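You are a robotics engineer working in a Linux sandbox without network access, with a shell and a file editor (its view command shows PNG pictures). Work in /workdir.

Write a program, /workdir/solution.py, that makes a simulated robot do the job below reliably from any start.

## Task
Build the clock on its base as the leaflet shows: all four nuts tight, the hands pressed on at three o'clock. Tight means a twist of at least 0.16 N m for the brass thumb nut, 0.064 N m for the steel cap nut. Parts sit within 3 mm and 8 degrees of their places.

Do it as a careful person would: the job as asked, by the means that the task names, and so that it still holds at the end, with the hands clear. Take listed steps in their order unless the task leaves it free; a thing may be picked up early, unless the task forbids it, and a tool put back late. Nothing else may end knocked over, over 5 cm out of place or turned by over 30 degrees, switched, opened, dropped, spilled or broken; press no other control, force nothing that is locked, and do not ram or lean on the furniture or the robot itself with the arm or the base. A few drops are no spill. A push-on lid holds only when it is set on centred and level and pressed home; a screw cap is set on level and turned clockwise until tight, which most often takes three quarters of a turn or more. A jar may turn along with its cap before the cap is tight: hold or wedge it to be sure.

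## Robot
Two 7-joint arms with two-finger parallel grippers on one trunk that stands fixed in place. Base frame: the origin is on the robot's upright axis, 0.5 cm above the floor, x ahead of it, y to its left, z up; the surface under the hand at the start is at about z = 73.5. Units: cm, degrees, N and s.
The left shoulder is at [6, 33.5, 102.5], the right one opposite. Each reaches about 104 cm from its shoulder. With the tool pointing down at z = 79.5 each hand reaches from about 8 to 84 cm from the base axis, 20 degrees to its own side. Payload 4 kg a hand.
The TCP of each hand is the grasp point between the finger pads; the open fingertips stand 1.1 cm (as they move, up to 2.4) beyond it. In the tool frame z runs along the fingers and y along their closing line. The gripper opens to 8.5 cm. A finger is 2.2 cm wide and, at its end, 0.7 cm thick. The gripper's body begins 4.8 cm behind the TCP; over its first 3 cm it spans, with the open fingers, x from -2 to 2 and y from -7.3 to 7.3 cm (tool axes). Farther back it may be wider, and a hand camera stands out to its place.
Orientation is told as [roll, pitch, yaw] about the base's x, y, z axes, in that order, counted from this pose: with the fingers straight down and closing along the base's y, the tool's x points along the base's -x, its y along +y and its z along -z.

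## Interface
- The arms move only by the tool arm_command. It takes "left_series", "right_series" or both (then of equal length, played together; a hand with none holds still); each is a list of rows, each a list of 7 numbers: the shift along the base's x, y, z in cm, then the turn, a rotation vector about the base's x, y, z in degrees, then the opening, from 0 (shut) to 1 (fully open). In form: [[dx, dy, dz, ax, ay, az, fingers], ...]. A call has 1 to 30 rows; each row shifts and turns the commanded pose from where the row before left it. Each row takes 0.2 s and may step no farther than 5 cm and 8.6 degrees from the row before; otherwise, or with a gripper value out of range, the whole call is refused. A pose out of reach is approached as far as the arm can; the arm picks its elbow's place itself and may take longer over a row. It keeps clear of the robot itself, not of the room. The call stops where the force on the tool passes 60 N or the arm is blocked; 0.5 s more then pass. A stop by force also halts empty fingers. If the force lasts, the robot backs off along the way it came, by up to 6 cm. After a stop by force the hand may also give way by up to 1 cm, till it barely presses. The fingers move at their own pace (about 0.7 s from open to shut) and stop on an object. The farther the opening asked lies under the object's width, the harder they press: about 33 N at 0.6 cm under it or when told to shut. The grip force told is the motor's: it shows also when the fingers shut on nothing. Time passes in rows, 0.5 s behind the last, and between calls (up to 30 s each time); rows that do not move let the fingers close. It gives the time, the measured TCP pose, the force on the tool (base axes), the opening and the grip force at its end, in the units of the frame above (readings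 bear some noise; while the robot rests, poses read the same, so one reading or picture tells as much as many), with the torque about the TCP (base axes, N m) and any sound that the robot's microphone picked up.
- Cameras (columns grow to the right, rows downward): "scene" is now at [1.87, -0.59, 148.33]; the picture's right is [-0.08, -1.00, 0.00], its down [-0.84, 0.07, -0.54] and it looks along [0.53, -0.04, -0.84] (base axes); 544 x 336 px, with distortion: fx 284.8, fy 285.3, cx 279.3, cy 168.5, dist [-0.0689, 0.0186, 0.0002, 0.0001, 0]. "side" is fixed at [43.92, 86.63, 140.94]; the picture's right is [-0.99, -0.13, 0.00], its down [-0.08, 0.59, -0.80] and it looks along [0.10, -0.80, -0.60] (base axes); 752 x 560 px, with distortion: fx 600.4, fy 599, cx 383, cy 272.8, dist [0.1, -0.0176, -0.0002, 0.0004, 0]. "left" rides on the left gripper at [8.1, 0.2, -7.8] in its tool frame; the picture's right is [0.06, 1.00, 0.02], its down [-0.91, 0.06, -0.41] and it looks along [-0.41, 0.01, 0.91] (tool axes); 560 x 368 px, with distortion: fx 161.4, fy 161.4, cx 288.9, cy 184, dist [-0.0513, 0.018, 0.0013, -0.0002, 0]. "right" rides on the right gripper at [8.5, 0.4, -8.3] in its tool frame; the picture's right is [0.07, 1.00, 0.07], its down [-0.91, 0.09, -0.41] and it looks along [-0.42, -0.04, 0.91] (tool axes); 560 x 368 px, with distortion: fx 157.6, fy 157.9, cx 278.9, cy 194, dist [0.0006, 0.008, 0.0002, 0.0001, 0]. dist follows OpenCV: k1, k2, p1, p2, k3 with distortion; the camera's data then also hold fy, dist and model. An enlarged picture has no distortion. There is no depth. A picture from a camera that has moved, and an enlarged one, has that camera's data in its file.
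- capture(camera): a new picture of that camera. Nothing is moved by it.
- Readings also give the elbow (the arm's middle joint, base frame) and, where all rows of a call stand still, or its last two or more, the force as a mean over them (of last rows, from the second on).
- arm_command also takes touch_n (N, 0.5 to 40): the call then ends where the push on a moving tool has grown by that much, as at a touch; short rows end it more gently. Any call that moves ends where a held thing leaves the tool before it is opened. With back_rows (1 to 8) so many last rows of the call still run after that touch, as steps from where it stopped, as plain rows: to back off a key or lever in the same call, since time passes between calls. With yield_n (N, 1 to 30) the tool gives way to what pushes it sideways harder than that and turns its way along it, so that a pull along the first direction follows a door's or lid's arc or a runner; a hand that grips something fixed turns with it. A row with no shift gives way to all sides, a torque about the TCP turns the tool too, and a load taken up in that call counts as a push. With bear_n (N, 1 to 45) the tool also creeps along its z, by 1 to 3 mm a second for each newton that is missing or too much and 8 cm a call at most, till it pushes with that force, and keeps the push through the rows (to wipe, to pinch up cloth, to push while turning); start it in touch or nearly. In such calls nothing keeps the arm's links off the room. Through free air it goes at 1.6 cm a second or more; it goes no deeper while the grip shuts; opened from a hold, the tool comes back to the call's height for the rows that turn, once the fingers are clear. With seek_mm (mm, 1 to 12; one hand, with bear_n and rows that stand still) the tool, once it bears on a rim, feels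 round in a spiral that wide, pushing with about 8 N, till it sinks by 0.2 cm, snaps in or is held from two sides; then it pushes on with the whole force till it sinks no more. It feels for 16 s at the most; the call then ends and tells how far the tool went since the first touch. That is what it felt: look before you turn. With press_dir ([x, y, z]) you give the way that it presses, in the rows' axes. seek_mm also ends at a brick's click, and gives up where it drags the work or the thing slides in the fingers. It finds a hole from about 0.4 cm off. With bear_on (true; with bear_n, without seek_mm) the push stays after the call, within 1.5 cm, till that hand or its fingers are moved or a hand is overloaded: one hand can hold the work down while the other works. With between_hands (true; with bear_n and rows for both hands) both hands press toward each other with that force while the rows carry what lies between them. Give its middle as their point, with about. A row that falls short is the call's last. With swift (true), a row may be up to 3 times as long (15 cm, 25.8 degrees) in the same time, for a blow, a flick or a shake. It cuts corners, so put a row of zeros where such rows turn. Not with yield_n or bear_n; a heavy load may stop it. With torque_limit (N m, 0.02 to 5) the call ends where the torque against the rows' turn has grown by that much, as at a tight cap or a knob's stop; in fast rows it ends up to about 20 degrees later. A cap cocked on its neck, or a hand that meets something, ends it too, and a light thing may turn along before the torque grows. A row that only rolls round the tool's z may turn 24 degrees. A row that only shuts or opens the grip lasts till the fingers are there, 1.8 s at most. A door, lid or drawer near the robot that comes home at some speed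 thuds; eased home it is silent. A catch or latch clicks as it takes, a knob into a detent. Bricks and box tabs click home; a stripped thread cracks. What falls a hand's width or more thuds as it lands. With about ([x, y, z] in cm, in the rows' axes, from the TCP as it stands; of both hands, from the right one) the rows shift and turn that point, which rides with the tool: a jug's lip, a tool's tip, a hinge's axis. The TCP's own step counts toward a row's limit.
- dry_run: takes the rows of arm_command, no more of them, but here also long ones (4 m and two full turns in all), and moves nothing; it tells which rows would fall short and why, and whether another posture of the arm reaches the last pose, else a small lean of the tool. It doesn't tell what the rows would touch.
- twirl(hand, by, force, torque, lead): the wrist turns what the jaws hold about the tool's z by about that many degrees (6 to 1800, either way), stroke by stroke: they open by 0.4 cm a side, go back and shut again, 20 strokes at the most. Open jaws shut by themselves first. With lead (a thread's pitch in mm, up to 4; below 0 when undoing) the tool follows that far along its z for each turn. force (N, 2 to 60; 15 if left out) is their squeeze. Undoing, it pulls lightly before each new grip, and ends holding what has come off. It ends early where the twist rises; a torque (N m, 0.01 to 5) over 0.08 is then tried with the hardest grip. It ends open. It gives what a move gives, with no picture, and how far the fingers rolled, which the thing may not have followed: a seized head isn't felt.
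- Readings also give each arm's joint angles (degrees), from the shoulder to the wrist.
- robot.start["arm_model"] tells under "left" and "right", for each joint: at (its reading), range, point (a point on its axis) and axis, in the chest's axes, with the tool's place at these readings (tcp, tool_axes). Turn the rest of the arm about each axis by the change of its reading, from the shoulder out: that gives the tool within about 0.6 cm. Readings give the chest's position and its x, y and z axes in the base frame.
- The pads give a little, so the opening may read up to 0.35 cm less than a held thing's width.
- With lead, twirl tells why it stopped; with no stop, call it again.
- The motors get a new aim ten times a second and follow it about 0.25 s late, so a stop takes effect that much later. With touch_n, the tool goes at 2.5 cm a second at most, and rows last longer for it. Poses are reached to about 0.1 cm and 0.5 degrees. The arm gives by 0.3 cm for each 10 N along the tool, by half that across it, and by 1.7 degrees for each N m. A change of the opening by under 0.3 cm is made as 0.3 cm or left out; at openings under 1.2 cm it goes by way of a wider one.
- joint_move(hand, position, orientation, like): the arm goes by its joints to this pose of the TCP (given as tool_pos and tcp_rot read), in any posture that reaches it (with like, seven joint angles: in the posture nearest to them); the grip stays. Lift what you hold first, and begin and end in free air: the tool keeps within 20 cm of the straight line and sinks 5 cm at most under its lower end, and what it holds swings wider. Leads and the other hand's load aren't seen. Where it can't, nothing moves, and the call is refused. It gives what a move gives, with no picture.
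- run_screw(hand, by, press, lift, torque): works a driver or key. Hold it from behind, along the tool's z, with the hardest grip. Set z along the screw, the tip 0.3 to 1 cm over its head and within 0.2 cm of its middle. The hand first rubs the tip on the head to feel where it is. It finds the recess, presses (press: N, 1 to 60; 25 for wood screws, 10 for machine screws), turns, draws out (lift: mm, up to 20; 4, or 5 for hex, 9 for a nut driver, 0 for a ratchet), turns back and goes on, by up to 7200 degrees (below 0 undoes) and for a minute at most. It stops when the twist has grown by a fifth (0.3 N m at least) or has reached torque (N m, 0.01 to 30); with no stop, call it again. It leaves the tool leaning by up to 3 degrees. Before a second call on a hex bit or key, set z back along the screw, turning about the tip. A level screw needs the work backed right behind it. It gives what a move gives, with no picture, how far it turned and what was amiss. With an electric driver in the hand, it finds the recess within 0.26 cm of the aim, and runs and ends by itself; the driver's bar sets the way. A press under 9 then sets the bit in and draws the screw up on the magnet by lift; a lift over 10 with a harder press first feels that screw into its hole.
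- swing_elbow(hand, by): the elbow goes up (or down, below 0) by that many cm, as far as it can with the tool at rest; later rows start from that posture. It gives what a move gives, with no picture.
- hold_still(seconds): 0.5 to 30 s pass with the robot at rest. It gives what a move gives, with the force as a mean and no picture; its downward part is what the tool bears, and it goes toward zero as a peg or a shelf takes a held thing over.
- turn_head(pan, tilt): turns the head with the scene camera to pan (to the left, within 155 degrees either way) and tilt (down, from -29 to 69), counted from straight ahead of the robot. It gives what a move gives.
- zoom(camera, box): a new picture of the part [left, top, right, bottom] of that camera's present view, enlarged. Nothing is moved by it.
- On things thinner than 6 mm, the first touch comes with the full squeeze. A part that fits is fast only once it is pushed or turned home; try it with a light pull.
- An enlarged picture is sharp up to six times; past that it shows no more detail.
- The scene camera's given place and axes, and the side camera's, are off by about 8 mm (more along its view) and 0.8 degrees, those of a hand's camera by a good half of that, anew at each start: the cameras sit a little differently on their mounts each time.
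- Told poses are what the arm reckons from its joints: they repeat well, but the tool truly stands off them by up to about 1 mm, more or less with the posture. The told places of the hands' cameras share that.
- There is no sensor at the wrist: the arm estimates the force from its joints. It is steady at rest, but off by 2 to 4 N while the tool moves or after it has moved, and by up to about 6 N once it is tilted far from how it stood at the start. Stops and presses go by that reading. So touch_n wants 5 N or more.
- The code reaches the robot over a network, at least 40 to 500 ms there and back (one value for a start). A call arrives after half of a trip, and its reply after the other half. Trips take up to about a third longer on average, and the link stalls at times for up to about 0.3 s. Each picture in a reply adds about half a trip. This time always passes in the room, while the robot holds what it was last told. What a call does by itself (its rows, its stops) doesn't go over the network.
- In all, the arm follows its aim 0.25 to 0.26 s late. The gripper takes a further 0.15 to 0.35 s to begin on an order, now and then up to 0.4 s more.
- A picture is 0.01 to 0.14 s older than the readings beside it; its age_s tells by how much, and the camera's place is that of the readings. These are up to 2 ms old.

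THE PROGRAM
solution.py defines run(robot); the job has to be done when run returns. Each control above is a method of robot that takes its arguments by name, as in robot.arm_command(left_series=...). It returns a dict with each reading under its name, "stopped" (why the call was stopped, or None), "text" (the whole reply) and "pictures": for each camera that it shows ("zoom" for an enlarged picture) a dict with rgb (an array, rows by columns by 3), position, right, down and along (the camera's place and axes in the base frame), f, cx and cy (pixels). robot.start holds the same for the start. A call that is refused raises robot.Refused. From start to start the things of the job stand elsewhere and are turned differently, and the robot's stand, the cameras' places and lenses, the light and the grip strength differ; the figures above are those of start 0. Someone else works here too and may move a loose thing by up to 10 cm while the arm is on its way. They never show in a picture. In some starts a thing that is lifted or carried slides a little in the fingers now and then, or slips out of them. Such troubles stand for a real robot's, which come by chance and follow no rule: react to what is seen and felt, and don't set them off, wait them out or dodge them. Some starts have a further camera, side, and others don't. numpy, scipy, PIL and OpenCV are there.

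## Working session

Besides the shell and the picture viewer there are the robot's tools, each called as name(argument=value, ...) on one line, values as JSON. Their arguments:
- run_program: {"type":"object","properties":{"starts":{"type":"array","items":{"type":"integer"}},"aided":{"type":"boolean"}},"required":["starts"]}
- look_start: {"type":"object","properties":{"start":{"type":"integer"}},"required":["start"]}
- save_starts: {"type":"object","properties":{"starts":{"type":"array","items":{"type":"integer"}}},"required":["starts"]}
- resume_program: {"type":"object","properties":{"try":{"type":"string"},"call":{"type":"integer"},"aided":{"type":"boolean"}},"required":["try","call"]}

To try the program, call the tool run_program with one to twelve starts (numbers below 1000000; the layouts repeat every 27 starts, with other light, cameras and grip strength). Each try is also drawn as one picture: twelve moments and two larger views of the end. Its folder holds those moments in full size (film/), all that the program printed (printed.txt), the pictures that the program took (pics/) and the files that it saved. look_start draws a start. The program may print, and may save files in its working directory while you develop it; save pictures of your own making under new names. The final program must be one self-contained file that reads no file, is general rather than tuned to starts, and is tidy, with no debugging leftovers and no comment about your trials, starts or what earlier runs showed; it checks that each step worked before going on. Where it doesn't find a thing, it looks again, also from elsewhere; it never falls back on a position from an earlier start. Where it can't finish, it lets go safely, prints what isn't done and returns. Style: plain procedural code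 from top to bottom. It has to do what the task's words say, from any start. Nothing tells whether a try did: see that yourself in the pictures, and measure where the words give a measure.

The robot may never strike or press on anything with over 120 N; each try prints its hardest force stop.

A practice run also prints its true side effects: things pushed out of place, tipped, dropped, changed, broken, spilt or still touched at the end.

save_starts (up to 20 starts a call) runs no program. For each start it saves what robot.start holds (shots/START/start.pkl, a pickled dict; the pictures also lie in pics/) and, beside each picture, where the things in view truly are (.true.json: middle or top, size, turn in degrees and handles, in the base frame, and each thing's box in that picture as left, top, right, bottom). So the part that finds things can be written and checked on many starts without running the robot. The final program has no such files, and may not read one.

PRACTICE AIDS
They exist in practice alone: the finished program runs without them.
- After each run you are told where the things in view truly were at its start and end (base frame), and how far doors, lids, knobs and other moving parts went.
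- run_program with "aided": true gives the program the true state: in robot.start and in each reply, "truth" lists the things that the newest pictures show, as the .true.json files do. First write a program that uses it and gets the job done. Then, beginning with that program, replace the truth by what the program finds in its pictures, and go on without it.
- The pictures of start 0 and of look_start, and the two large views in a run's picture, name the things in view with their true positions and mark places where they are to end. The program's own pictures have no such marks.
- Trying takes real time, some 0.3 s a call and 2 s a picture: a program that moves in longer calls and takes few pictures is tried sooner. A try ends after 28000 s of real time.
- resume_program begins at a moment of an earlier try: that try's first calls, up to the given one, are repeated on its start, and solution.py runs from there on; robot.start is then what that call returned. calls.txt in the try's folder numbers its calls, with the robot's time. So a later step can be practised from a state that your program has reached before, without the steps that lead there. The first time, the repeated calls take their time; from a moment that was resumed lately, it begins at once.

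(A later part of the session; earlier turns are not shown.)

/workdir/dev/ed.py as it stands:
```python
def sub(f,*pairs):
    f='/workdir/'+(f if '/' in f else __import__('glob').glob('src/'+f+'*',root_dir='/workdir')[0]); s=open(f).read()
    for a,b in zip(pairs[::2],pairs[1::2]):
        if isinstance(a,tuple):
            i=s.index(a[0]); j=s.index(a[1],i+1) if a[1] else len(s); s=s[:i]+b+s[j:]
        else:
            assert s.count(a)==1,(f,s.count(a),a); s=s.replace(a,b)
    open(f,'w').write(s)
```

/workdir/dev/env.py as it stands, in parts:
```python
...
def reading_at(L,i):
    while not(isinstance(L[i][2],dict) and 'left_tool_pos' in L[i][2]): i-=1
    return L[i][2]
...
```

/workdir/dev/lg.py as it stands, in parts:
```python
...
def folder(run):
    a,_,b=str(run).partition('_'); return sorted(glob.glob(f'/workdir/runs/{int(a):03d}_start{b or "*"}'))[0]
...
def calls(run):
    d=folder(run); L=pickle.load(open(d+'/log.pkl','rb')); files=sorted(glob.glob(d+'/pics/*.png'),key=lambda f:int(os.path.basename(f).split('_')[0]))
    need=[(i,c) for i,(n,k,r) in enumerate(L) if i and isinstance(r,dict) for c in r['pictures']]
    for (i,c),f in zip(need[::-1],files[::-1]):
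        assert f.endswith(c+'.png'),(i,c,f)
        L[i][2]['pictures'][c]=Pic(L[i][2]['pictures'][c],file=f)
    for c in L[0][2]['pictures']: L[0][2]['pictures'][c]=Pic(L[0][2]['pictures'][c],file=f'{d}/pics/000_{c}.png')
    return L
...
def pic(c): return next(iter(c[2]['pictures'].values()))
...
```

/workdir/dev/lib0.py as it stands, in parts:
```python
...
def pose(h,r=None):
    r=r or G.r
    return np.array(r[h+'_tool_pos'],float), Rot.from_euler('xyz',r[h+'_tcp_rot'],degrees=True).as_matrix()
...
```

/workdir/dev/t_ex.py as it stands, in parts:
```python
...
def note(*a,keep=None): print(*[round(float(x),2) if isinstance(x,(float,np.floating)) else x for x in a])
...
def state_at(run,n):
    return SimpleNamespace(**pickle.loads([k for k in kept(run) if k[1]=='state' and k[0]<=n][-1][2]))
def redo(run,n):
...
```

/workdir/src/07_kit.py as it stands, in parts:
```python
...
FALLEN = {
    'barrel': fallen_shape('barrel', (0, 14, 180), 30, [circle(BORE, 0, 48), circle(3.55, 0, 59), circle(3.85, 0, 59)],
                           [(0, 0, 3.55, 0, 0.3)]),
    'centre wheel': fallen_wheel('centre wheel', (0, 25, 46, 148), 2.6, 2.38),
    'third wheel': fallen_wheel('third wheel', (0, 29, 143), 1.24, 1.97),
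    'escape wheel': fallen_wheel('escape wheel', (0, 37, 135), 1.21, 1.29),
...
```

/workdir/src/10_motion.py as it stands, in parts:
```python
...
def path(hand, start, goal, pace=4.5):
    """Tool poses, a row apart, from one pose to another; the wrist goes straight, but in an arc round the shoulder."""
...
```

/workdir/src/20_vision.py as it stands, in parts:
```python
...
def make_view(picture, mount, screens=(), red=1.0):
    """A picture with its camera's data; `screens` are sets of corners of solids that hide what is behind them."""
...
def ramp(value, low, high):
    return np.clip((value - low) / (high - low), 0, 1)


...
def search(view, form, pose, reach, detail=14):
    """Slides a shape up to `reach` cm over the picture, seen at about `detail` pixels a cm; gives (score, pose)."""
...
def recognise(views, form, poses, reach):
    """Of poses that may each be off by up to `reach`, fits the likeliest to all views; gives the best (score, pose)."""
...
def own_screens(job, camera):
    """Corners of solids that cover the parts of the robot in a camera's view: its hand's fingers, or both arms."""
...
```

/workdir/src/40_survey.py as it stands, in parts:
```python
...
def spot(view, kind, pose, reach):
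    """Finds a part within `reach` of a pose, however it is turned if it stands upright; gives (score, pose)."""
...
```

View /tmp/a.png

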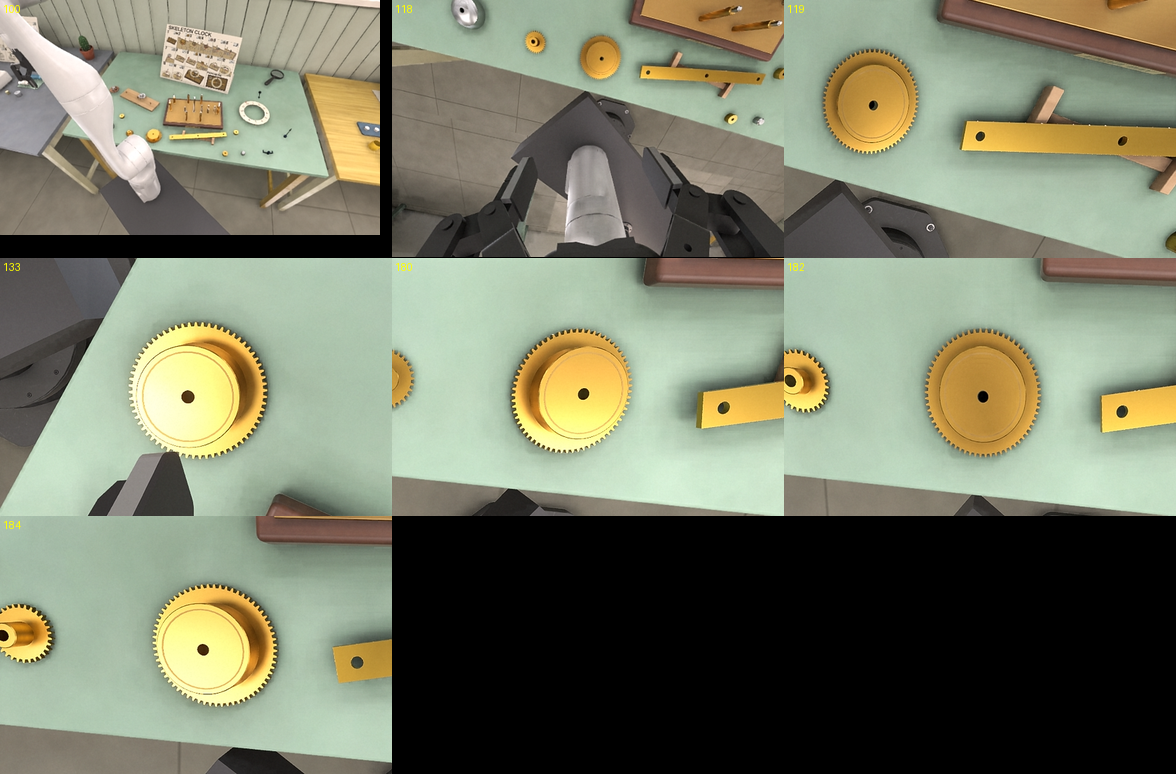

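```bash
cd /workdir && cat src/20_vision.py
```

```text
# ---------------------------------------------------------------- pictures

def make_view(picture, mount, screens=(), red=1.0):
    """A picture with its camera's data; `screens` are sets of corners of solids that hide what is behind them."""
    u, _, vt = np.linalg.svd(np.column_stack([picture['right'], picture['down'], picture['along']]))
    rgb = np.uint8(np.minimum(picture['rgb'] * [red, 1, 1], 255).round())
    view = mounted(SimpleNamespace(
        rgb=rgb, told=(np.array(picture['position'], float), u @ vt), dist=picture.get('dist'),
        focal=np.array([picture['f'], picture.get('fy', picture['f'])]),
        middle=np.array([picture['cx'], picture['cy']]), size=np.array(picture['rgb'].shape[1::-1]), layers={}), mount)
    view.clear = np.ones(view.rgb.shape[:2], np.float32)
    for corners in screens:
        cv2.fillConvexPoly(view.clear, cv2.convexHull(project(view, corners).round().astype(np.int32)), 0)
    view.gx, view.gy = gradients(view.rgb, view.clear, 1.0)
    return view


def gradients(rgb, clear, blur):
    soft = cv2.GaussianBlur(np.sqrt(rgb.astype(np.float32) + 4), (0, 0), blur)
    return [cv2.Sobel(soft, cv2.CV_32F, *order) * clear[..., None] / 8 for order in ((1, 0), (0, 1))]


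def mounted(view, mount):
    """The view with its camera shifted and turned, in the camera's own axes, from where it is told to be."""
    origin, axes = chain(view.told, (mount[:3], rodrigues(mount[3:])))
    return SimpleNamespace(**{**vars(view), 'origin': origin, 'axes': axes})


def camera_of(view):
    """A view's camera data without its pixels."""
    return SimpleNamespace(**{name: value for name, value in vars(view).items()
                              if name not in ('rgb', 'clear', 'gx', 'gy', 'layers')})


@lru_cache
def fold(k1, k2):
    """The squared radius, outside the picture, beyond which the formula for a lens's distortion turns back."""
    return max(np.linspace(0, 8, 81), key=lambda r2: np.sqrt(r2) * (1 + r2 * (k1 + r2 * k2)))


def project(view, points):
    local = (np.asarray(points, float) - view.origin) @ view.axes
    xy = local[..., :2] / np.maximum(local[..., 2:], 0.5)
    if view.dist is not None:
        k1, k2, p1, p2, k3 = view.dist
        r2 = np.minimum((xy * xy).sum(-1, keepdims=True), fold(k1, k2))
        xy = xy * (1 + r2 * (k1 + r2 * (k2 + r2 * k3)) + 2 * (xy @ [[p2], [p1]])) + r2 * [p2, p1]
    return xy * view.focal + view.middle


def sight(view, pixels):
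    """Unit rays through pixels."""
    xy = (np.asarray(pixels, float) - view.middle) / view.focal
    if view.dist is not None:
        xy = cv2.undistortPointsIter(xy.reshape(-1, 1, 2), LEVEL, np.array(view.dist, float), None, None,
                                     (cv2.TERM_CRITERIA_COUNT, 30, 0)).reshape(xy.shape)
    rays = np.concatenate([xy, np.ones_like(xy[..., :1])], -1) @ view.axes.T
    return rays / norm(rays, axis=-1, keepdims=True)


def at_height(view, pixels, z):
    rays = sight(view, pixels)
    return view.origin + rays * (z - view.origin[2]) / np.minimum(rays[..., 2:], -0.05)


def pixels_per_cm(view, point):
    return view.focal[0] / max(1.0, (point - view.origin) @ view.axes[:, 2])


def sample(image, pixels):
    pixels = np.asarray(pixels, np.float32)
    values = cv2.remap(image, pixels.reshape(-1, pixels.shape[-2], 2), None, cv2.INTER_LINEAR)
    return values.reshape(pixels.shape[:-1] + image.shape[2:])


def outline(view, form, pose):
    """The edges of a shape that the camera can see, as points with their tangents."""
    eye = (view.origin - pose[0]) @ pose[1]
    edges = form.edges
    if len(form.drums):
        x, y, radius, low, high = form.drums.T
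        toward = np.arctan2(eye[1] - y, eye[0] - x)
        half = np.arccos(radius / np.maximum(np.hypot(eye[0] - x, eye[1] - y), radius))
        sides = [np.column_stack([x + radius * np.cos(a), y + radius * np.sin(a), low + (high - low) * k,
                                  0 * x, 0 * x, 1 + 0 * x])[half > 1.2]
                 for a in (toward - half, toward + half) for k in (0.2, 0.4, 0.6, 0.8)]
        edges = np.vstack([edges] + sides)
        start, ray = edges[:, None, :3], (eye - edges[:, :3])[:, None]
        offset = start[..., :2] - form.drums[:, :2]
        ends = np.sort([(z - start[..., 2]) / ray[..., 2] for z in (low + 0.01, high - 0.01)], axis=0)
        nearest = -(offset * ray[..., :2]).sum(-1) / ((ray[..., :2] ** 2).sum(-1) + 1e-9)
        nearest = np.clip(nearest, np.maximum(ends[0], 0), ends[1])
        hidden = (ends[1] > 0) & (norm(offset + nearest[..., None] * ray[..., :2], axis=-1) < radius - 0.01)
        edges = edges[~hidden.any(1)]
    return np.hstack([placed(pose, edges[:, :3]), edges[:, 3:] @ pose[1].T])


def edge_pixels(view, edges):
    """Where edge points fall in the picture, and their normals there."""
    pixels = project(view, edges[:, :3])
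    along = project(view, edges[:, :3] + 0.01 * edges[:, 3:]) - pixels
    return pixels, along[:, ::-1] * [1, -1] / (norm(along, axis=1, keepdims=True) + 1e-12)


def across(gx, gy, nx, ny):
    """By how much the colour changes faster across an edge than along it."""
    return np.maximum(norm(gx * nx + gy * ny, axis=-1) - norm(gx * ny - gy * nx, axis=-1), 0)


def ramp(value, low, high):
    return np.clip((value - low) / (high - low), 0, 1)


def layers_of(view, shrink):
    """Edge strength in eight directions, then how well each pixel suits each colour name."""
    if shrink not in view.layers:
        rgb, clear = [cv2.resize(image, None, fx=1 / shrink, fy=1 / shrink, interpolation=cv2.INTER_AREA)
                      for image in (view.rgb, view.clear)]
        clear = cv2.erode(clear, np.ones((3, 3)))
        gx, gy = gradients(rgb, clear, 0.7)
        strength = np.array([across(gx, gy, float(np.cos(a)), float(np.sin(a))) for a in np.arange(8) * np.pi / 8])
        r, g, b = np.log(cv2.GaussianBlur(rgb.astype(np.float32), (0, 0), 0.6) + 6).transpose(2, 0, 1)
        light = np.maximum(r, g) - np.percentile(g[clear >= clear.max()], 60)
        yellow = ramp(g - b - 0.8 * (r - g), 0.12, 0.3)
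        brass = yellow * ramp(r - g, 0.02, 0.1)
        copper = (1 - 0.7 * yellow) * ramp(r - g, 0.22, 0.34)
        steel = ramp(abs(r - b), 0.45, 0.25) * ramp(light, -1.0, -0.6)
        black = ramp(light, -0.35, -0.8)
        hole = ramp(cv2.morphologyEx(light, cv2.MORPH_BLACKHAT, np.ones((17, 17))), 0.15, 0.5)
        pale = ramp(abs(r - b), 0.6, 0.4) * ramp(r - np.percentile(r, 30), 0.25, 0.5)
        colours = np.array([brass, copper, steel, black, hole, pale, 1 - brass, 1 - black, 1 - pale]) * clear
        view.layers[shrink] = np.pad(np.concatenate([strength / (strength + 0.3), colours]),
                                     ((0, 0), (MARGIN, MARGIN), (MARGIN, MARGIN))).astype(np.float32)
    return view.layers[shrink]


MARGIN = 90


def search(view, form, pose, reach, detail=14):
    """Slides a shape up to `reach` cm over the picture, seen at about `detail` pixels a cm; gives (score, pose)."""
    edges = outline(view, form, pose)
    middle = edges[:, :3].mean(0)
    scale = pixels_per_cm(view, middle)
    shrink = max(1, round(scale / detail))
    layers = layers_of(view, shrink)
    half = int(min(reach * scale / shrink + 1, MARGIN / 2 - 1))
    windows = np.lib.stride_tricks.sliding_window_view(layers, (2 * half + 1,) * 2, axis=(1, 2))

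    def mean_of(layer, pixels):
        corner = np.round((pixels + 0.5) / shrink - 0.5).astype(int) + MARGIN - half
        column, row = np.clip(corner, 0, np.array(windows.shape[2:0:-1]) - 1).T
        return windows[layer, row, column].mean(0)

    pixels, normals = edge_pixels(view, edges)
    score = mean_of(np.round(np.arctan2(normals[:, 1], normals[:, 0]) * 8 / np.pi).astype(int) % 8, pixels)
    for colour, points in form.patches:
        score *= 0.2 + 0.8 * mean_of(colour, project(view, placed(pose, points)))
    row, column = np.unravel_index(score.argmax(), score.shape)
    found = at_height(view, project(view, middle) + shrink * np.array([column - half, row - half]), middle[2])
    return float(score[row, column]), (pose[0] + found - middle, pose[1])


def scan(view, form, cells, reach):
    """Searches for a shape round each cell where its main colour shows; gives the best (score, pose) for each."""
    colour, points = form.patches[0]
    size = int(2 * reach * max((pixels_per_cm(view, cell) for cell in cells), default=0)) + 1
    near = cv2.dilate(layers_of(view, 1)[colour], np.ones((size, size)))
    results = {}
    for stance in form.stances if len(cells) else ():
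        likely = sample(near, project(view, cells[:, None] + placed(stance, points)) + MARGIN).mean(1) > 0.6
        for k in np.flatnonzero(likely):
            results.setdefault(k, []).append(search(view, form, shifted(stance, cells[k]), reach))
    return [best_of(tries) for tries in results.values()]


def snap(view, edges, spread):
    """The nearest clear edge in the picture for each edge point: its pixel, normal and weight."""
    pixels, normals = edge_pixels(view, edges)
    steps = np.arange(-int(6 * spread + 2), int(6 * spread + 2) + 1) * 0.5
    probes = pixels[:, None] + steps[:, None] * normals[:, None]
    s = across(sample(view.gx, probes), sample(view.gy, probes), normals[:, None, :1], normals[:, None, 1:])
    mid = s[:, 1:-1]
    weight = (mid >= s[:, :-2]) * (mid > s[:, 2:]) * mid / (mid + 0.15) * np.exp(-0.5 * (steps[1:-1] / spread) ** 2)
    rows, best = np.arange(len(s)), weight.argmax(1)
    a, b, c = s[rows, best], s[rows, best + 1], s[rows, best + 2]
    shift = steps[best + 1] + 0.25 * np.clip((c - a) / np.maximum(2 * b - a - c, 1e-6), -1, 1)
    return pixels + shift[:, None] * normals, normals, weight[rows, best]


def agreement(view, form, pose):
    """How well the visible part of a shape's outline lies on edges of the picture, from 0 to 1."""
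    edges = outline(view, form, pose)
    seen = sample(view.clear, project(view, edges[:, :3]))
    return float((snap(view, edges, 1.5)[2] * seen).sum() / max(seen.sum(), 0.4 * len(seen)))


def nudged(pose, change, pivot):
    """The pose shifted by change[:3] and turned by change[3:] about a point of its own."""
    axes = rodrigues(change[3:]) @ pose[1]
    return pose[0] + change[:3] + (pose[1] - axes) @ pivot, axes


def refine(views, form, pose, doubt, spreads=(4, 3, 2, 1.5, 1.2)):
    """Fits a shape's pose to the edges in the views; `doubt` is how far each shift and turn may be off."""
    pivot = form.edges[:, :3].mean(0)
    change, prior = np.zeros(6), np.diag(1 / np.square(doubt))
    for spread in spreads:
        now = nudged(pose, change, pivot)
        slopes, misses, weights = [], [], []
        for view in views:
            edges = outline(view, form, now)
            local = placed(inverse(now), edges[:, :3])
            found, normals, weight = snap(view, edges, spread)
            off = np.array([((project(view, placed(nudged(pose, change + d, pivot), local)) - found) * normals).sum(1)
                            for d in 1e-4 * np.eye(7, 6, -1)])
            slopes.append((off[1:] - off[0]).T / 1e-4)
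            misses.append(off[0])
            weights.append(weight)
        slope, miss, weight, step = np.vstack(slopes), np.concatenate(misses), np.concatenate(weights), np.zeros(6)
        for _ in range(4):
            w = weight / (1 + ((miss + slope @ step) / (0.6 * spread)) ** 2)
            step = np.linalg.solve(slope.T @ (slope * w[:, None]) + prior, -slope.T @ (w * miss) - prior @ change)
        change = change + step
    pose = nudged(pose, change, pivot)
    return np.mean([agreement(view, form, pose) for view in views]), pose


def best_of(results):
    return max(results, key=lambda result: result[0], default=(0.0, None))


def ranked(results, least=0.0):
    return sorted((result for result in results if result[0] >= least), key=lambda result: -result[0])


def crossing(views, points):
    """Where the views' lines of sight to their points pass nearest one another, and how far they miss that place."""
    sideways = [LEVEL - np.outer(ray, ray) / (ray @ ray) for ray in (p - view.origin for view, p in zip(views, points))]
    place = np.linalg.solve(sum(sideways) + 1e-3 * LEVEL, sum(map(np.dot, sideways, points)) + 1e-3 * points[0])
    return place, max(norm(matrix @ (place - p)) for matrix, p in zip(sideways, points))


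def recognise(views, form, poses, reach):
    """Of poses that may each be off by up to `reach`, fits the likeliest to all views; gives the best (score, pose)."""
    tries = []
    for pose in poses:
        scores, found = zip(*(search(view, form, pose, reach) for view in views))
        middle = pose[1] @ form.edges[:, :3].mean(0)
        place, miss = crossing(views, [p + middle for p, _ in found])
        tries.append((np.mean(scores) / (1 + (miss / 0.5) ** 2), (place - middle, pose[1])))
    fits = [refine(views, form, pose, [0.2, 0.2, 0.3, 0.1, 0.1, 0.1], (8, 6, 4, 3, 2, 1.5, 1.2))
            for _, pose in ranked(tries)[:16]]
    return best_of((score * ramp(np.mean([search(view, form, pose, 0)[0] for view in views]), -0.4, 0.6), pose)
                   for score, pose in fits)


def lens(job, camera, pose=None):
    """A camera's whole view from where it stands now, or with the tool at a pose, to aim by."""
    view = job.lenses[camera]
    if camera in SIDE:
        view.told = chain(pose or tool(job, camera), job.brackets[camera])
    return mounted(view, job.mounts[camera])


def in_frame(view, points):
    pixels = project(view, points)
    return ((pixels > 4) & (pixels < view.size - 4)).all(1)


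def screened(job, view, point):
    """Whether the leaflet stands between the camera and a point."""
    return cdist(np.linspace(view.origin, point, 12), job.leaflet).min(initial=9) < 2.5


def own_screens(job, camera):
    """Corners of solids that cover the parts of the robot in a camera's view: its hand's fingers, or both arms."""
    if camera in SIDE:
        solids = gripper_solids(job.reading[camera + '_opening'])[:4]
        return [placed(tool(job, camera), corners * [1, side, 1]) for corners in solids for side in (-1, 1)]
    cube, solids = np.array(list(product((-5.5, 5.5), repeat=3))), []
    for hand in SIDE:
        p, axes = tool(job, hand)
        joints = [SHOULDER[hand] - 25 * UP, SHOULDER[hand], job.reading[hand + '_elbow'], p - WRIST * axes[:, 2], p]
        solids += [np.vstack([a + cube, b + cube]) for a, b in zip(joints, joints[1:])]
    return solids


def look(job, camera, box=None):
    if box is None:
        picture = job.robot.capture(camera=camera)['pictures'][camera]
    else:
        picture = job.robot.zoom(camera=camera, box=[int(round(x)) for x in box])['pictures']['zoom']
    return make_view(picture, job.mounts[camera], own_screens(job, camera), job.reds[camera])


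def look_round(job, pan):
    """The scene camera's view, turned this far to the left of the base."""
    job.reading = job.robot.turn_head(pan=float(np.clip(bearing(job.base[0]) + pan, -150, 150)), tilt=52)
    view = look(job, 'scene')
    job.lenses['scene'] = camera_of(view)
    return view


def look_at(job, camera, points, rim):
    """An enlarged view of these points and `rim` cm round them."""
    wide = lens(job, camera)
    pixels, margin = project(wide, points), rim * pixels_per_cm(wide, points.mean(0))
    low, high = np.clip([pixels.min(0) - margin, pixels.max(0) + margin], 0, wide.size)
    size = wide.size * max(((high - low) / wide.size).max(), 1 / 6)
    corner = np.clip((low + high - size) / 2, 0, wide.size - size)
    return look(job, camera, [*corner, *(corner + size)] if size[0] < 0.85 * wide.size[0] else None)


def close_ups(job, camera, points, rim, detail=np.inf):
    """Views, enlarged up to `detail` pixels a cm, that between them show the points; each with its points' indices."""
    wide = lens(job, camera)
    pixels = project(wide, points)
    todo = np.flatnonzero(in_frame(wide, points))
    while len(todo):
        first = todo[pixels[todo, 0].argmin()]
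        scale = pixels_per_cm(wide, points[first])
        span = np.maximum(wide.size * max(1 / 6, scale / detail) - 2 * rim * scale, 1)
        corners = [pixels[first] - span * [0.01, part] for part in np.linspace(0.01, 0.99, 7)]
        group = max((todo[((pixels[todo] >= c) & (pixels[todo] <= c + span)).all(1)] for c in corners), key=len)
        yield look_at(job, camera, points[group], rim), group
        todo = np.setdiff1d(todo, group)
```

```bash
cd /workdir && cat src/07_kit.py; cat dev/t_ex.py; cat dev/env.py
```

```text
# ---------------------------------------------------------------- the kit (cm)

COLOURS = ['brass', 'copper', 'steel', 'black', 'hole', 'pale', 'not_brass', 'not_black', 'not_pale']
BORE = 0.335


def shape(edges, drums=(), turns=(0,), **patches):
    """What a thing looks like: sharp edges, cylinders along z (x, y, radius, bottom, top) and coloured points.

    `turns` are the directions to try when looking for it; the first colour is its main one."""
    return SimpleNamespace(edges=np.vstack(edges), drums=np.array(drums, float).reshape(-1, 5),
                           stances=[(np.zeros(3), about_z(turn)) for turn in turns],
                           patches=[(8 + COLOURS.index(name), np.vstack(points)[:, :3])
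                                    for name, points in patches.items()])


def stances_of(form, leans, step, axis=(0, 1, 0)):
    """Poses in which a shape stands on the level zero, leant by each of these angles and turned every way."""
    turns = [about_z(turn) @ rodrigues(np.radians(lean) * np.array(axis))
             for lean in leans for turn in range(0, 360, 360 if form.round and lean % 180 == 0 else step)]
    return [(-UP * (form.edges[:, :3] @ axes[2]).min(), axes) for axes in turns]


def fallen_shape(kind, leans, step, edges, drums=(), axis=(0, 1, 0)):
    """A part's shape with its underside added, and the poses that it can rest in, by itself or propped up."""
    top = SHAPES[kind]
    form = shape([top.edges, *edges], [*top.drums, *drums])
    form.patches, form.round = top.patches[:1], len(top.stances) == 1
    form.stances = stances_of(form, leans, step, axis)
    form.propped = stances_of(form, *((range(15, 180, 15), 20) if form.round else ((-32, -16, 16, 32), step)))
    return form


def fallen_wheel(kind, leans, level, inner):
    edges = [circle(BORE, 0, 32), circle(inner, level - 0.3, 64), circle(inner + 0.38, level - 0.3, 23)]
    return fallen_shape(kind, leans, 12, edges, [(0, 0, 0.62, 0, level), (0, 0, inner + 0.38, level - 0.3, level)])


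def fallen_hand(kind):
    return fallen_shape(kind, (0, 90, -90, 180), 4, [circle(BORE, 0), circle(0.75, 0, 32)], axis=(1, 0, 0))


def wheel_shape(height, level, inner, metal):
    edges = [circle(BORE, height, 32), circle(0.62, height - 0.06, 32), circle(0.78, level + 0.13, 16),
             circle(inner, level, 64), circle(inner + 0.38, level, 23)]
    return shape(edges, [(0, 0, 0.62, level + 0.13, height - 0.06)], **{metal: [circle(inner + 0.18, level)]},
                 hole=[circle(0.1, height, 4)])


def hand_shape(neck, wide, half_width, tip):
    blade = [(0.8, 0.22), (neck, 0.15), (wide, half_width), (tip, 0)]
    inside = [circle(0.55, 0.9, 8), line((0.8, 0, 0.1), (tip - 0.4, 0, 0.1), 16),
              circle(0.6 * half_width, 0.1, 6, (wide + 0.1, 0))]
    beside = [(1.8, 0.6), (neck, 0.55), (wide, half_width + 0.35), (tip + 0.6, 0.05)]
    return shape([circle(BORE, 0.9), circle(0.75, 0.85, 32), mirrored(blade, 0.15, 0.15)], [(0, 0, 0.75, 0, 0.85)],
                 range(0, 360, 4), black=inside, not_black=[mirrored(beside, 0.1, 0.3)])


def leaflet_border(inset):
    """The A3 leaflet stands on its long edge and leans back along x."""
    border = rectangle(14.85 - inset, 21 - inset, 0, 1.5) + [14.85, 0, 0, 0, 0, 0]
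    return (border.reshape(-1, 3) @ rodrigues([0, np.radians(62), 0])).reshape(-1, 6)


# Pins of the base: x, y, tip, shoulder, radius under the shoulder. x points to three o'clock, y to twelve.
PINS = {
    'centre': (0, 0, 12.55, 2.45, 0.45), 'barrel': (-4.45, 0, 5.3, 2.4, 0.45), 'third': (3.64, 0, 7.5, 4.4, 0.45),
    'escape': (6.9, 0, 7.5, 4.95, 0.45), 'anchor': (9.9, 0, 7.5, 5.85, 0.45), 'bell': (-10.5, 5.0, 8.2, 6.3, 0.58),
    'three': (11.8, 0, 9.5, 7.55, 0.58), 'nine': (-11.8, 0, 9.5, 7.55, 0.58),
    'one': (3.3, 5.7, 8.87, 7.9, 0.47), 'five': (3.3, -5.7, 8.87, 7.9, 0.47),
    'seven': (-3.3, -5.7, 8.87, 7.9, 0.47), 'eleven': (-3.3, 5.7, 8.87, 7.9, 0.47),
}
PLATE = 2.25
PITCH = 0.1
HANDS = ('hour hand', 'minute hand')
POINTERS = ('anchor', *HANDS)
LOOK_ALIKES = (HANDS, ('centre wheel', 'third wheel', 'escape wheel'))
THREAD = 0.6
TWIST = {'thumb nut': 0.16, 'cap nut': 0.064}
ANCHOR_ARM = [(-0.15, 0.66), (0.21, 2.34), (1.3, 2.32), (1.54, 1.86), (0.59, 1.9), (0.41, 0.52)]

# Each shape has its origin at the foot of its axis.
SHAPES = {
    'base': shape([rectangle(13.3, 7.55, PLATE, 0.6)],
                  [(x, y, r, PLATE, shoulder) for x, y, _, shoulder, r in PINS.values() if shoulder > 3],
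                  range(0, 180, 4), brass=[rectangle(12.6, 6.9, PLATE, 2), rectangle(8, 3, PLATE, 3)],
                  not_brass=[rectangle(14, 8.2, 2, 2)]),
    'leaflet': shape([leaflet_border(0)], (), range(-90, 91, 2), pale=[leaflet_border(0.4)],
                     not_pale=[leaflet_border(-1.5)]),
    'pin': shape([circle(0.19, 0), circle(0.295, -0.11)], [(0, 0, 0.295, -0.7, -0.11)]),
    'barrel': shape([circle(BORE, 2, 48), circle(2.27, 2), circle(2.39, 2), circle(2.63, 2, 32),
                     circle(2.71, 1.92, 32), circle(3.55, 0.35, 29), circle(3.85, 0.3, 29)],
                    [(0, 0, 2.71, 0.35, 1.92)], brass=[circle(1.2, 2), circle(2, 2)], hole=[circle(0.1, 2, 4)]),
    'centre wheel': wheel_shape(4.0, 2.6, 2.38, 'brass'),
    'third wheel': wheel_shape(2.6, 1.24, 1.97, 'copper'),
    'escape wheel': wheel_shape(2.4, 1.21, 1.29, 'steel'),
    'anchor': shape([circle(BORE, 1.5), circle(0.65, 1.45, 32), mirrored(ANCHOR_ARM, 0.3, 0.12)],
                    [(0, 0, 0.65, 0, 1.45)], range(0, 360, 6),
                    black=[circle(0.45, 1.4, 6), mirrored([(0, 0.6), (0.3, 2.1), (1.3, 2.1)], 0.2, 0.25)],
                    not_black=[mirrored([(1.1, 0.9), (1.1, 1.4)], 0.2, 0.2),
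                               mirrored([(-0.6, 1.2), (-0.2, 2.8), (1.6, 2.8)], 0.2, 0.4)]),
    'anchor arms': shape([mirrored([(0, 1.36), *ANCHOR_ARM[1:5], (0.52, 1.36)], 0.3, 0.12)],
                         black=[mirrored([(0.3, 1.5), (0.4, 2.1), (1.3, 2.1)], 0.3, 0.25)]),
    'bell': shape([circle(0.35, 2.1, 48), circle(2.1, 1.55, 32), circle(2.4, 0.75, 32)], [(0, 0, 2.4, 0, 0.75)],
                  steel=[circle(0.7, 2.05, 8), circle(1.3, 1.8, 12)], hole=[circle(0.1, 2.1, 4)]),
    'bridge': shape([rectangle(13.1, 1.1, 0.5, 0.5)] + [circle(BORE, 0.5, 24, (x, 0)) for x in (-11.8, 0, 11.8)],
                    (), range(0, 180, 2), brass=[rectangle(12.7, 0.65, 0.5, 1.5)],
                    not_brass=[rectangle(13.9, 1.9, 0.3, 1.5)]),
    'thumb nut': shape([circle(BORE, 1.1), circle(1.1, 1.1, 48)], [(0, 0, 1.1, 0, 1.1)],
                       brass=[circle(0.75, 1.1, 12)], not_brass=[circle(1.55, 0.5)], hole=[circle(0.1, 1.1, 4)]),
    'hour wheel': shape([circle(BORE, 1.6, 32), circle(0.7, 1.6), circle(0.75, 1.55), circle(1.56, 0.3, 47)],
                        [(0, 0, 0.75, 0.3, 1.55)], brass=[circle(1.25, 0.3)], hole=[circle(0.1, 1.6, 4)]),
    'dial': shape([circle(7.82, 1.5, 96), circle(5.33, 1.5, 72)], pale=[circle(5.7, 1.5), circle(7.4, 1.5)],
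                  not_pale=[circle(4.4, 1.5), circle(8.7, 1.5)]),
    'hour hand': hand_shape(3.1, 3.7, 0.62, 5.05),
    'minute hand': hand_shape(4.5, 5.35, 0.38, 7.15),
    'cap nut': shape([circle(0.65, 1.4, 40), circle(0.9, 1.11, 32)], [(0, 0, 0.9, 0, 1.11)],
                     steel=[circle(0.1, 1.4, 4), circle(0.4, 1.4, 6)]),
}
FALLEN = {
    'barrel': fallen_shape('barrel', (0, 14, 180), 30, [circle(BORE, 0, 48), circle(3.55, 0, 59), circle(3.85, 0, 59)],
                           [(0, 0, 3.55, 0, 0.3)]),
    'centre wheel': fallen_wheel('centre wheel', (0, 25, 46, 148), 2.6, 2.38),
    'third wheel': fallen_wheel('third wheel', (0, 29, 143), 1.24, 1.97),
    'escape wheel': fallen_wheel('escape wheel', (0, 37, 135), 1.21, 1.29),
    'anchor': fallen_shape('anchor', (0, -90, 127, 180), 8, [circle(BORE, 0), mirrored(ANCHOR_ARM, 0, 0.12)]),
    'bell': fallen_shape('bell', (0, 20, 110, 180), 20, [circle(2.4, 0, 48), circle(2.15, 0, 48)],
                         [(0, 0, 2.1, 0.75, 1.55)]),
    'bridge': fallen_shape('bridge', (0, 4, 9), 2, []),
    'thumb nut': fallen_shape('thumb nut', (0, 90), 12, [circle(BORE, 0), circle(1.1, 0, 48)]),
    'hour wheel': fallen_shape('hour wheel', (0, 125, 180), 15, [circle(BORE, 0, 32), circle(1.56, 0, 47)],
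                               [(0, 0, 1.56, 0, 0.3)]),
    'dial': fallen_shape('dial', (0, 6, 12), 45, [circle(0.5, 0, 1)]),
    'hour hand': fallen_hand('hour hand'),
    'minute hand': fallen_hand('minute hand'),
    'cap nut': fallen_shape('cap nut', (0, 90, 180), 12, [circle(BORE, 0), circle(0.85, 0.03, 40)]),
}
SMALL_PARTS = ['barrel', 'centre wheel', 'third wheel', 'hour wheel', 'minute hand', 'hour hand', 'anchor',
               'thumb nut', 'escape wheel', 'bell', 'cap nut']

# A part's height, its width where it is gripped, and how far the fingers reach down from its top.
GRIPS = {
    'barrel': (2.0, 5.45, 1.3), 'centre wheel': (4.0, 1.25, 1.0), 'third wheel': (2.6, 1.25, 1.0),
    'escape wheel': (2.4, 1.25, 0.95), 'anchor': (1.5, 1.25, 1.0), 'bell': (2.1, 4.8, 1.9), 'bridge': (0.5, 2.2, 0.75),
    'thumb nut': (1.1, 2.2, 0.85), 'hour wheel': (1.6, 1.5, 1.05), 'dial': (1.5, 2.5, 0.9),
    'hour hand': (0.9, 1.45, 0.62), 'minute hand': (0.9, 1.45, 0.62), 'cap nut': (1.4, 1.8, 1.1),
}

# The point by which a fallen part is gripped in order to right it, and its width there.
SIDE_GRIPS = {
    'barrel': ((0, 0, 0.17), 7.3), 'centre wheel': ((0, 0, 2.45), 5.65), 'third wheel': ((0, 0, 1.1), 4.85),
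    'escape wheel': ((0, 0, 1.06), 3.45), 'anchor': ((0.7, 0, 0.15), 4.68), 'bell': ((0, 0, 0.5), 4.8),
    'thumb nut': ((0, 0, 0.55), 2.2), 'hour wheel': ((0, 0, 0.15), 3.25), 'hour hand': ((0, 0, 0.62), 1.45),
    'minute hand': ((0, 0, 0.62), 1.45), 'cap nut': ((0, 0, 0.6), 1.8),
}

# Parts that have to be held sideways on, and by how much their bores let them lean for the sake of the arm's reach.
LEANS = {'anchor': (0, 4, -4, 8, -8), 'bridge': (0, 3, -3, 5.5, -5.5)}

# The leaflet's steps: the part, its pin and direction, the height of its foot when it is home and when it meets
# the pin, and how far it may slide home by itself.
Step = namedtuple('Step', 'kind pin direction home entry fall')
STEPS = [
    Step('barrel', 'barrel', 0, 2.35, 5.3, 2.1), Step('centre wheel', 'centre', 0, 2.43, 12.55, 2.1),
    Step('third wheel', 'third', 0, 4.43, 7.5, 2.1), Step('escape wheel', 'escape', 0, 4.95, 7.5, 1.4),
    Step('anchor', 'anchor', 180, 5.85, 7.5, 0.7), Step('bell', 'bell', 0, 4.4, 6.3, 1.4),
    Step('bridge', 'centre', 0, 7.57, 12.55, 0.7), Step('thumb nut', 'three', 0, 8.07, 9.5, 0),
    Step('thumb nut', 'nine', 0, 8.07, 9.5, 0), Step('thumb nut', 'bell', 0, 6.5, 8.2, 0),
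    Step('hour wheel', 'centre', 0, 8.07, 12.55, 2.1), Step('dial', 'centre', 0, 7.9, 8.95, 0),
    Step('hour hand', 'centre', 0, 9.75, 12.55, 0), Step('minute hand', 'centre', 90, 10.65, 12.55, 0),
    Step('cap nut', 'centre', 0, 11.55, 12.55, 0),
]


def form_of(kind, pose):
    return SHAPES[kind] if lean_of(pose[1]) < 15 else FALLEN[kind]


def steadied(kind, pose, axes, limit):
    """The pose without its lean from these axes, if that is too small to trust. The bridge's roll hardly shows."""
    local = axes.T @ pose[1]
    lean = np.degrees(norm(local[2, :2] * [1, 0.12 if kind == 'bridge' else 1]))
    if local[2, 2] < 0 or lean > (1.2 if kind in ('bridge', 'dial') else limit):
        return pose
    return pose[0], axes @ about_z(bearing(local[:, 0]))


def middle_of(kind, pose):
    return placed(pose, FALLEN[kind].edges[:, :3].mean(0))


class GiveUp(Exception):
    """The job cannot go on."""


from env import *
import env
def note(*a,keep=None): print(*[round(float(x),2) if isinstance(x,(float,np.floating)) else x for x in a])
env.note=note
def state_at(run,n):
    return SimpleNamespace(**pickle.loads([k for k in kept(run) if k[1]=='state' and k[0]<=n][-1][2]))
def redo(run,n):
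    L=calls(run); job=state_at(run,n); kind,pose,mounts=[k[2] for k in kept(run) if k[0]==n and k[1]=='examine'][0][:3]
    idx=[i for i in range(n+1) if L[i][0] in('zoom','capture')][-3:]; views=[]
    for i in idx:
        cam=L[i][1]['camera']; job.reading=reading_at(L,i)
        views.append(make_view(pic(L[i]),mounts[cam],own_screens(job,cam),job.reds[cam]))
    env.views_round=lambda *a: views
    T=[t for i in idx for t in L[i][2].get('truth') or [] if KIND.get(t['name'])==kind]
    hint=(np.r_[pose[0][:2],job.base[0][2]+1],LEVEL)
    t0=time.time(); s,p=examine(job,kind,hint); print('time',time.time()-t0,[(t['centre'],t['tilt']) for t in T[:1]])
    return job,kind,p,views
if __name__=='__main__':
    job,kind,p,views=redo(sys.argv[1],int(sys.argv[2]))
    job.loose=[x for x in job.loose if x.kind!=kind]; enter(job,kind,p); part=job.loose[-1]; step=STEPS[len(job.fitted)]
    w=plan(job,part,p,step); print('plan',w.cost)
    if w.cost==np.inf: w=relay(job,part,step,np.inf); print('relay',w and w.cost)
    if w: print(w.hand,tool_angles(w.hand,*w.take),w.opening)
    sheet([draw(v,[outline(v,FALLEN[kind],p)]) for v in views])
import sys,glob,time; sys.path.insert(0,'/workdir/dev')
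from lg import *
for _f in sorted(glob.glob('/workdir/src/*.py')): exec(compile(open(_f).read(),_f,'exec'),globals())
np.set_printoptions(precision=3,suppress=True,linewidth=200)
Z6=np.zeros(6)
KIND={'spring barrel':'barrel','centre wheel':'centre wheel','copper third wheel':'third wheel','steel escape wheel':'escape wheel','black anchor':'anchor','clock bell':'bell','small hour wheel':'hour wheel','brass thumb nut':'thumb nut','short hour hand':'hour hand','long minute hand':'minute hand','steel cap nut':'cap nut','brass bridge':'bridge','dial ring':'dial','clock base':'base'}
def tpose(t):
    k=KIND[t['name']]; yaw=t['yaw']+{'anchor':180,'minute hand':90}.get(k,0); off={'anchor':.43,'hour hand':2.13,'minute hand':3.2}.get(k,0)
    return np.r_[t['centre'][:2],t['foot_top_z'][0]]-about_z(yaw)[:,0]*off,about_z(yaw)
def crop(v,Es,P,half,size=200):
    c=project(v,P); sc=size/2/(half*pixels_per_cm(v,P)); M=np.array([[sc,0,size/2-sc*c[0]],[0,sc,size/2-sc*c[1]]])
    im=cv2.warpAffine((v.rgb*(.6+.4*v.clear[...,None])+(1-v.clear[...,None])*[0,0,60]).astype(np.uint8),M,(size,size),flags=cv2.INTER_CUBIC)
    for E in Es:
        for u in project(v,E[:,:3])*sc+M[:,2]:
            x,y=int(round(u[0])),int(round(u[1]))
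            if 0<=x<size and 0<=y<size: im[y,x]=(255,0,255)
    return im
def draw(v,Es):
    im=(v.rgb*(.6+.4*v.clear[...,None])+(1-v.clear[...,None])*[0,0,60]).astype(np.uint8)
    for E in Es:
        for u in project(v,E[:,:3]):
            x,y=int(round(u[0])),int(round(u[1]))
            if 0<=x<im.shape[1] and 0<=y<im.shape[0]: im[y:y+2,x:x+1]=(255,0,255)
    return im
def reading_at(L,i):
    while not(isinstance(L[i][2],dict) and 'left_tool_pos' in L[i][2]): i-=1
    return L[i][2]
def view_at(L,i,mount=Z6):
    cam=L[i][1]['camera']; r=reading_at(L,i)
    return make_view(pic(L[i]),mount,[placed(tool(SimpleNamespace(reading=r),cam),c*[1,sd,1]) for c in gripper_solids(r[cam+'_opening'])[:4] for sd in (-1,1)] if cam in SIDE else ())

def note(*a): print(*a)
def off_truth(*a): return ''
def kept(run): return pickle.load(open(folder(run)+'/kept.pkl','rb'))
def inspections(runs,kinds=None):
    for run in runs:
        L=calls(run)
        for n,tag,k in kept(run):
            if tag=='inspect' and (kinds is None or k[0] in kinds):
                idx=[i for i in range(n+1) if L[i][0] in('zoom','capture')][-2:]
                T=[tpose(t) for i in idx for t in L[i][2].get('truth',[]) if KIND.get(t['name'])==k[0]]
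                yield SimpleNamespace(run=run,n=n,kind=k[0],pose=k[1],views=[view_at(L,i,k[2]) for i in idx],true=min(T,key=lambda t:norm(t[0]-k[1][0])) if T else None)
```

```bash
cd /workdir && grep -n "reds" src/*.py; cd dev; cat > /tmp/t.py <<'E'
from env import *
from t_ex import state_at
for run in ('34_295','34_290','34_316'):
    L=calls(run); 
    import re
    txt=open(folder(run)+'/printed.txt').read()
    m=re.search(r'#(\d+) spot barrel (\S+)',txt); n=int(m.group(1)); print(run,m.group(0))
    job=state_at(run,n); print(job.reds)
    im=pic(L[n])['rgb']; print(im[184-30,280],im[184+30,260],im[184,320],im[20,540])
    for l in txt.splitlines():
        if re.match(r'#(%d|%d|%d|%d|%d|%d) '%tuple(range(n,n+6)),l): print(l[:150])
E
PYTHONPATH=. python3 /tmp/t.py; cd ..; cat dev/n.sh; ls runs | wc -l
```

```text
src/20_vision.py:294:    return make_view(picture, job.mounts[camera], own_screens(job, camera), job.reds[camera])
src/30_base.py:61:    job.reds[camera] = float(np.clip(job.reds[camera] * 1.26 * green / red, 0.8, 1.25))
src/90_run.py:67:    job.reds = dict.fromkeys(job.mounts, 1.0)
#!/bin/bash
# n.sh RUN START [grep pattern] [from call] [to call]
awk -v a=${4:-0} -v b=${5:-99999} '/^#/{n=substr($1,2)+0} n>=a&&n<=b' /workdir/runs/$(printf %03d $1)_start$2/notes.txt | grep -E "${3:-.}" | sed -e 's/  */ /g; s/\([^0-9]\)0\./\1./g; s/ t[0-9]* / /' | cut -c1-${W:-140}
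148Traceback (most recent call last):
  File "/tmp/t.py", line 1, in <module>
    from env import *
  File "/workdir/dev/env.py", line 3, in <module>
    for _f in sorted(glob.glob('/workdir/src/*.py')): exec(compile(open(_f).read(),_f,'exec'),globals())
                                                      ~~~~^^^^^^^^^^^^^^^^^^^^^^^^^^^^^^^^^^^^^^^^^^^^^^
  File "/workdir/src/00_head.py", line 7, in <module>
    import cv2
ModuleNotFoundError: No module named 'cv2'
```

```bash
cd /workdir; cat > /tmp/t.py <<'E'
import sys; sys.path.insert(0,'/workdir/dev')
from env import *
from t_ex import state_at
import re
for run in ('34_295','34_290','34_316'):
    L=calls(run); 
    txt=open(folder(run)+'/notes.txt').read()
    m=re.search(r'#(\d+) (t\d+ )?spot barrel (\S+)',txt); n=int(m.group(1)); print(run,m.group(0))
    job=state_at(run,n); print(job.reds)
    im=pic(L[n])['rgb']; print(im[184-30,280],im[184+30,260],im[184,320],im[20,540])
    for l in txt.splitlines():
        if re.match(r'#(%d|%d|%d|%d|%d|%d) '%tuple(range(n,n+6)),l): print(l[:150])
E
python3 /tmp/t.py; sed -n 45,70p src/30_base.py;  for f in runs/03[0-4]*/notes.txt runs/02[5-9]*/notes.txt; do grep -H " spot " $f; done | sed 's/runs\///; s/notes.txt//' | awk '{for(i=1;i<=NF;i++) if($i=="off"){ if($(i-1)<0.3) print; break}}' | cut -c1-130
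```

```text
34_295 #133 t206 spot barrel 0.13
{'left': 0.9899568302871955, 'right': 0.9674550032247743, 'scene': 0.9747169811320755}
[255 255 149] [252 253 194] [255 243 125] [176 199 179]
#133 t206 spot barrel 0.13 off [-0.09 -0.03  0.06]  tilt 0
#133 t206 LOST barrel
34_290 #127 t166 spot barrel 0.58
{'left': 0.9024295726630299, 'right': 0.9623359091158841, 'scene': 0.9125348189415042}
[132  90  24] [122  83  22] [143  97  26] [101 106  98]
#127 t166 spot barrel 0.58 off [ 0.04 -0.14  0.04]  tilt 0
#131 t174 inspect barrel 0.37 off [ 4.94 -3.41  0.08]  tilt 0 lean 0.0
#131 t174 LOST barrel
34_316 #135 t174 spot barrel 0.56
{'left': 1.056447815498952, 'right': 1.013808535906576, 'scene': 1.0635882352941177}
[142 115  46] [156 127  56] [135 108  43] [101 127 106]
#135 t174 spot barrel 0.56 off [-0.05  0.03  0.11]  tilt 0
#139 t181 inspect barrel 0.37 off [-7.44  0.32  0.15]  tilt 0 lean 0.0
#139 t181 LOST barrel
    form = SHAPES['base']
    starts = ranked(search(view, form, shifted(turned(base, turn), UP * rise), reach, 5)
                    for turn in turns for rise in np.arange(-2.8, 2.9, 0.7))
    fits = [refine([view], form, pose, [1, 1, 1, 0.02, 0.02, 0.03], (3, 2, 1.5, 1.2, 1)) for _, pose in starts[:8]]
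    return max(fits, key=lambda result: result[0] * search(view, form, result[1], 0, 5)[0])


def mount_from(view, apparent, true):
    """The mount with which a thing that appears at one pose is seen at its true one."""
    shift, turn = chain(chain(inverse(view.told), chain(true, inverse(apparent))), (view.origin, view.axes))
    return np.append(shift, Rotation.from_matrix(turn).as_rotvec())


def balance(job, camera, view, base):
    """Takes out the camera's colour cast by the brass of the base's plate."""
    red, green, _ = np.median(sample(view.rgb, project(view, placed(base, SHAPES['base'].patches[0][1]))), 0) + 1
    job.reds[camera] = float(np.clip(job.reds[camera] * 1.26 * green / red, 0.8, 1.25))


def find_base(job):
    """The base's pose by the scene camera, though maybe the wrong way round."""
    for pan in (0, 30, -30, 60, -60):
        cells = grid([60, 0, job.base[0][2]], 32, 48, 8).reshape(-1, 3) @ about_z(bearing(job.base[0]) + pan).T
        score, pose = best_of(scan(look_round(job, pan), SHAPES['base'], cells, 5))
        if pose:
            view = look_at(job, 'scene', bulk('base', pose), 6)
031_start220/:#770 t1728 spot bell 0.28 off [0.02 0.04 2.07]  tilt 180
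031_start222/:#470 t960 spot bridge 0.23 off [ 0.11 -0.46  3.11] 179.9 tilt 15
031_start222/:#959 t2011 spot thumb nut 0.26 off [-7.09  4.99  0.57]  tilt 0
031_start222/:#1232 t2755 spot thumb nut 0.29 off [-6.78  6.65  2.08]  tilt 0
031_start222/:#1287 t2901 spot thumb nut 0.23 off [-1.55  8.3   2.44]  tilt 0
031_start223/:#1084 t1990 spot thumb nut 0.29 off [ 0.31 -8.69 -3.14]  tilt 0
031_start223/:#1146 t2143 spot thumb nut 0.25 off [-8.08  7.07  0.68]  tilt 0
034_start295/:#133 t206 spot barrel 0.13 off [-0.09 -0.03  0.06]  tilt 0
```

```bash
cd /workdir/dev; python3 - <<'E'
from ed import sub
sub('20',"rgb=rgb, told=(np.array(picture['position'], float), u @ vt), dist=picture.get('dist'),\n        focal=np.array([picture['f'], picture.get('fy', picture['f'])]),",
"rgb=rgb, told=(np.array(picture['position'], float), u @ vt), dist=picture.get('dist'),\n        focal=np.array([picture['f'], picture.get('fy', picture['f'])]), full_red=255 * min(red, 1),",
"brass = yellow * ramp(r - g, 0.02, 0.1)","brass = yellow * np.maximum(ramp(r - g, 0.02, 0.1), r > np.log(view.full_red))")
sub('40','''    """Has a close look near a pose for a loose part, however it lies; gives (score, pose)."""''',
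'''    """Has a close look near a pose for a loose part, however it lies; gives (score, pose).

    Another part that the map has in its place, and that fits the views worse, is taken off the map."""''',
"    note('examine', kind","""    job.loose = [part for part in job.loose if part.kind == kind or norm(part.pose[0] - pose[0]) > 1
                 or score < max(0.33, recognise(views, FALLEN[part.kind], [part.pose], 3)[0] + 0.05)]
    note('examine', kind""")
E
cd ..; cat > /tmp/t.py <<'E'
import sys; sys.path.insert(0,'/workdir/dev')
from env import *
from t_ex import *
L=calls('34_295')
for n in (184,389):
    job,kind,p,views=redo('34_295',n)
    for k in ('centre wheel','hour wheel','thumb nut','bell','third wheel'):
        print(k,recognise(views,FALLEN[k],[p],3)[0])
job.reading=reading_at(L,133)
v=make_view(pic(L[133]),job.mounts['left'],own_screens(job,'left'),job.reds['left'])
print(spot(v,'barrel',p,2.5))
E
python3 /tmp/t.py
```

```text
examine barrel 0.63 lean 0.0 gap 0.01 [22.585 50.683 74.871] 
time 0.8908212184906006 [([22.7, 50.7, 75.8], 0)]
centre wheel 0.33054480518919754
hour wheel 0.09630518714120652
thumb nut 0.13880982146502197
bell 0.08018566011106021
third wheel 0.14298689506644288
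examine barrel 0.63 lean 0.0 gap -0.0 [22.602 50.677 74.86 ] 
time 0.7978367805480957 [([22.7, 50.7, 75.8], 0)]
centre wheel 0.3355300505186731
hour wheel 0.10263463813166018
thumb nut 0.15475568964966255
bell 0.08311124008008382
third wheel 0.15114091284913284
(0.5496901869773865, (array([22.611, 50.668, 74.863]), array([[ 1.,  0.,  0.],
       [-0.,  1.,  0.],
       [-0., -0.,  1.]])))
```

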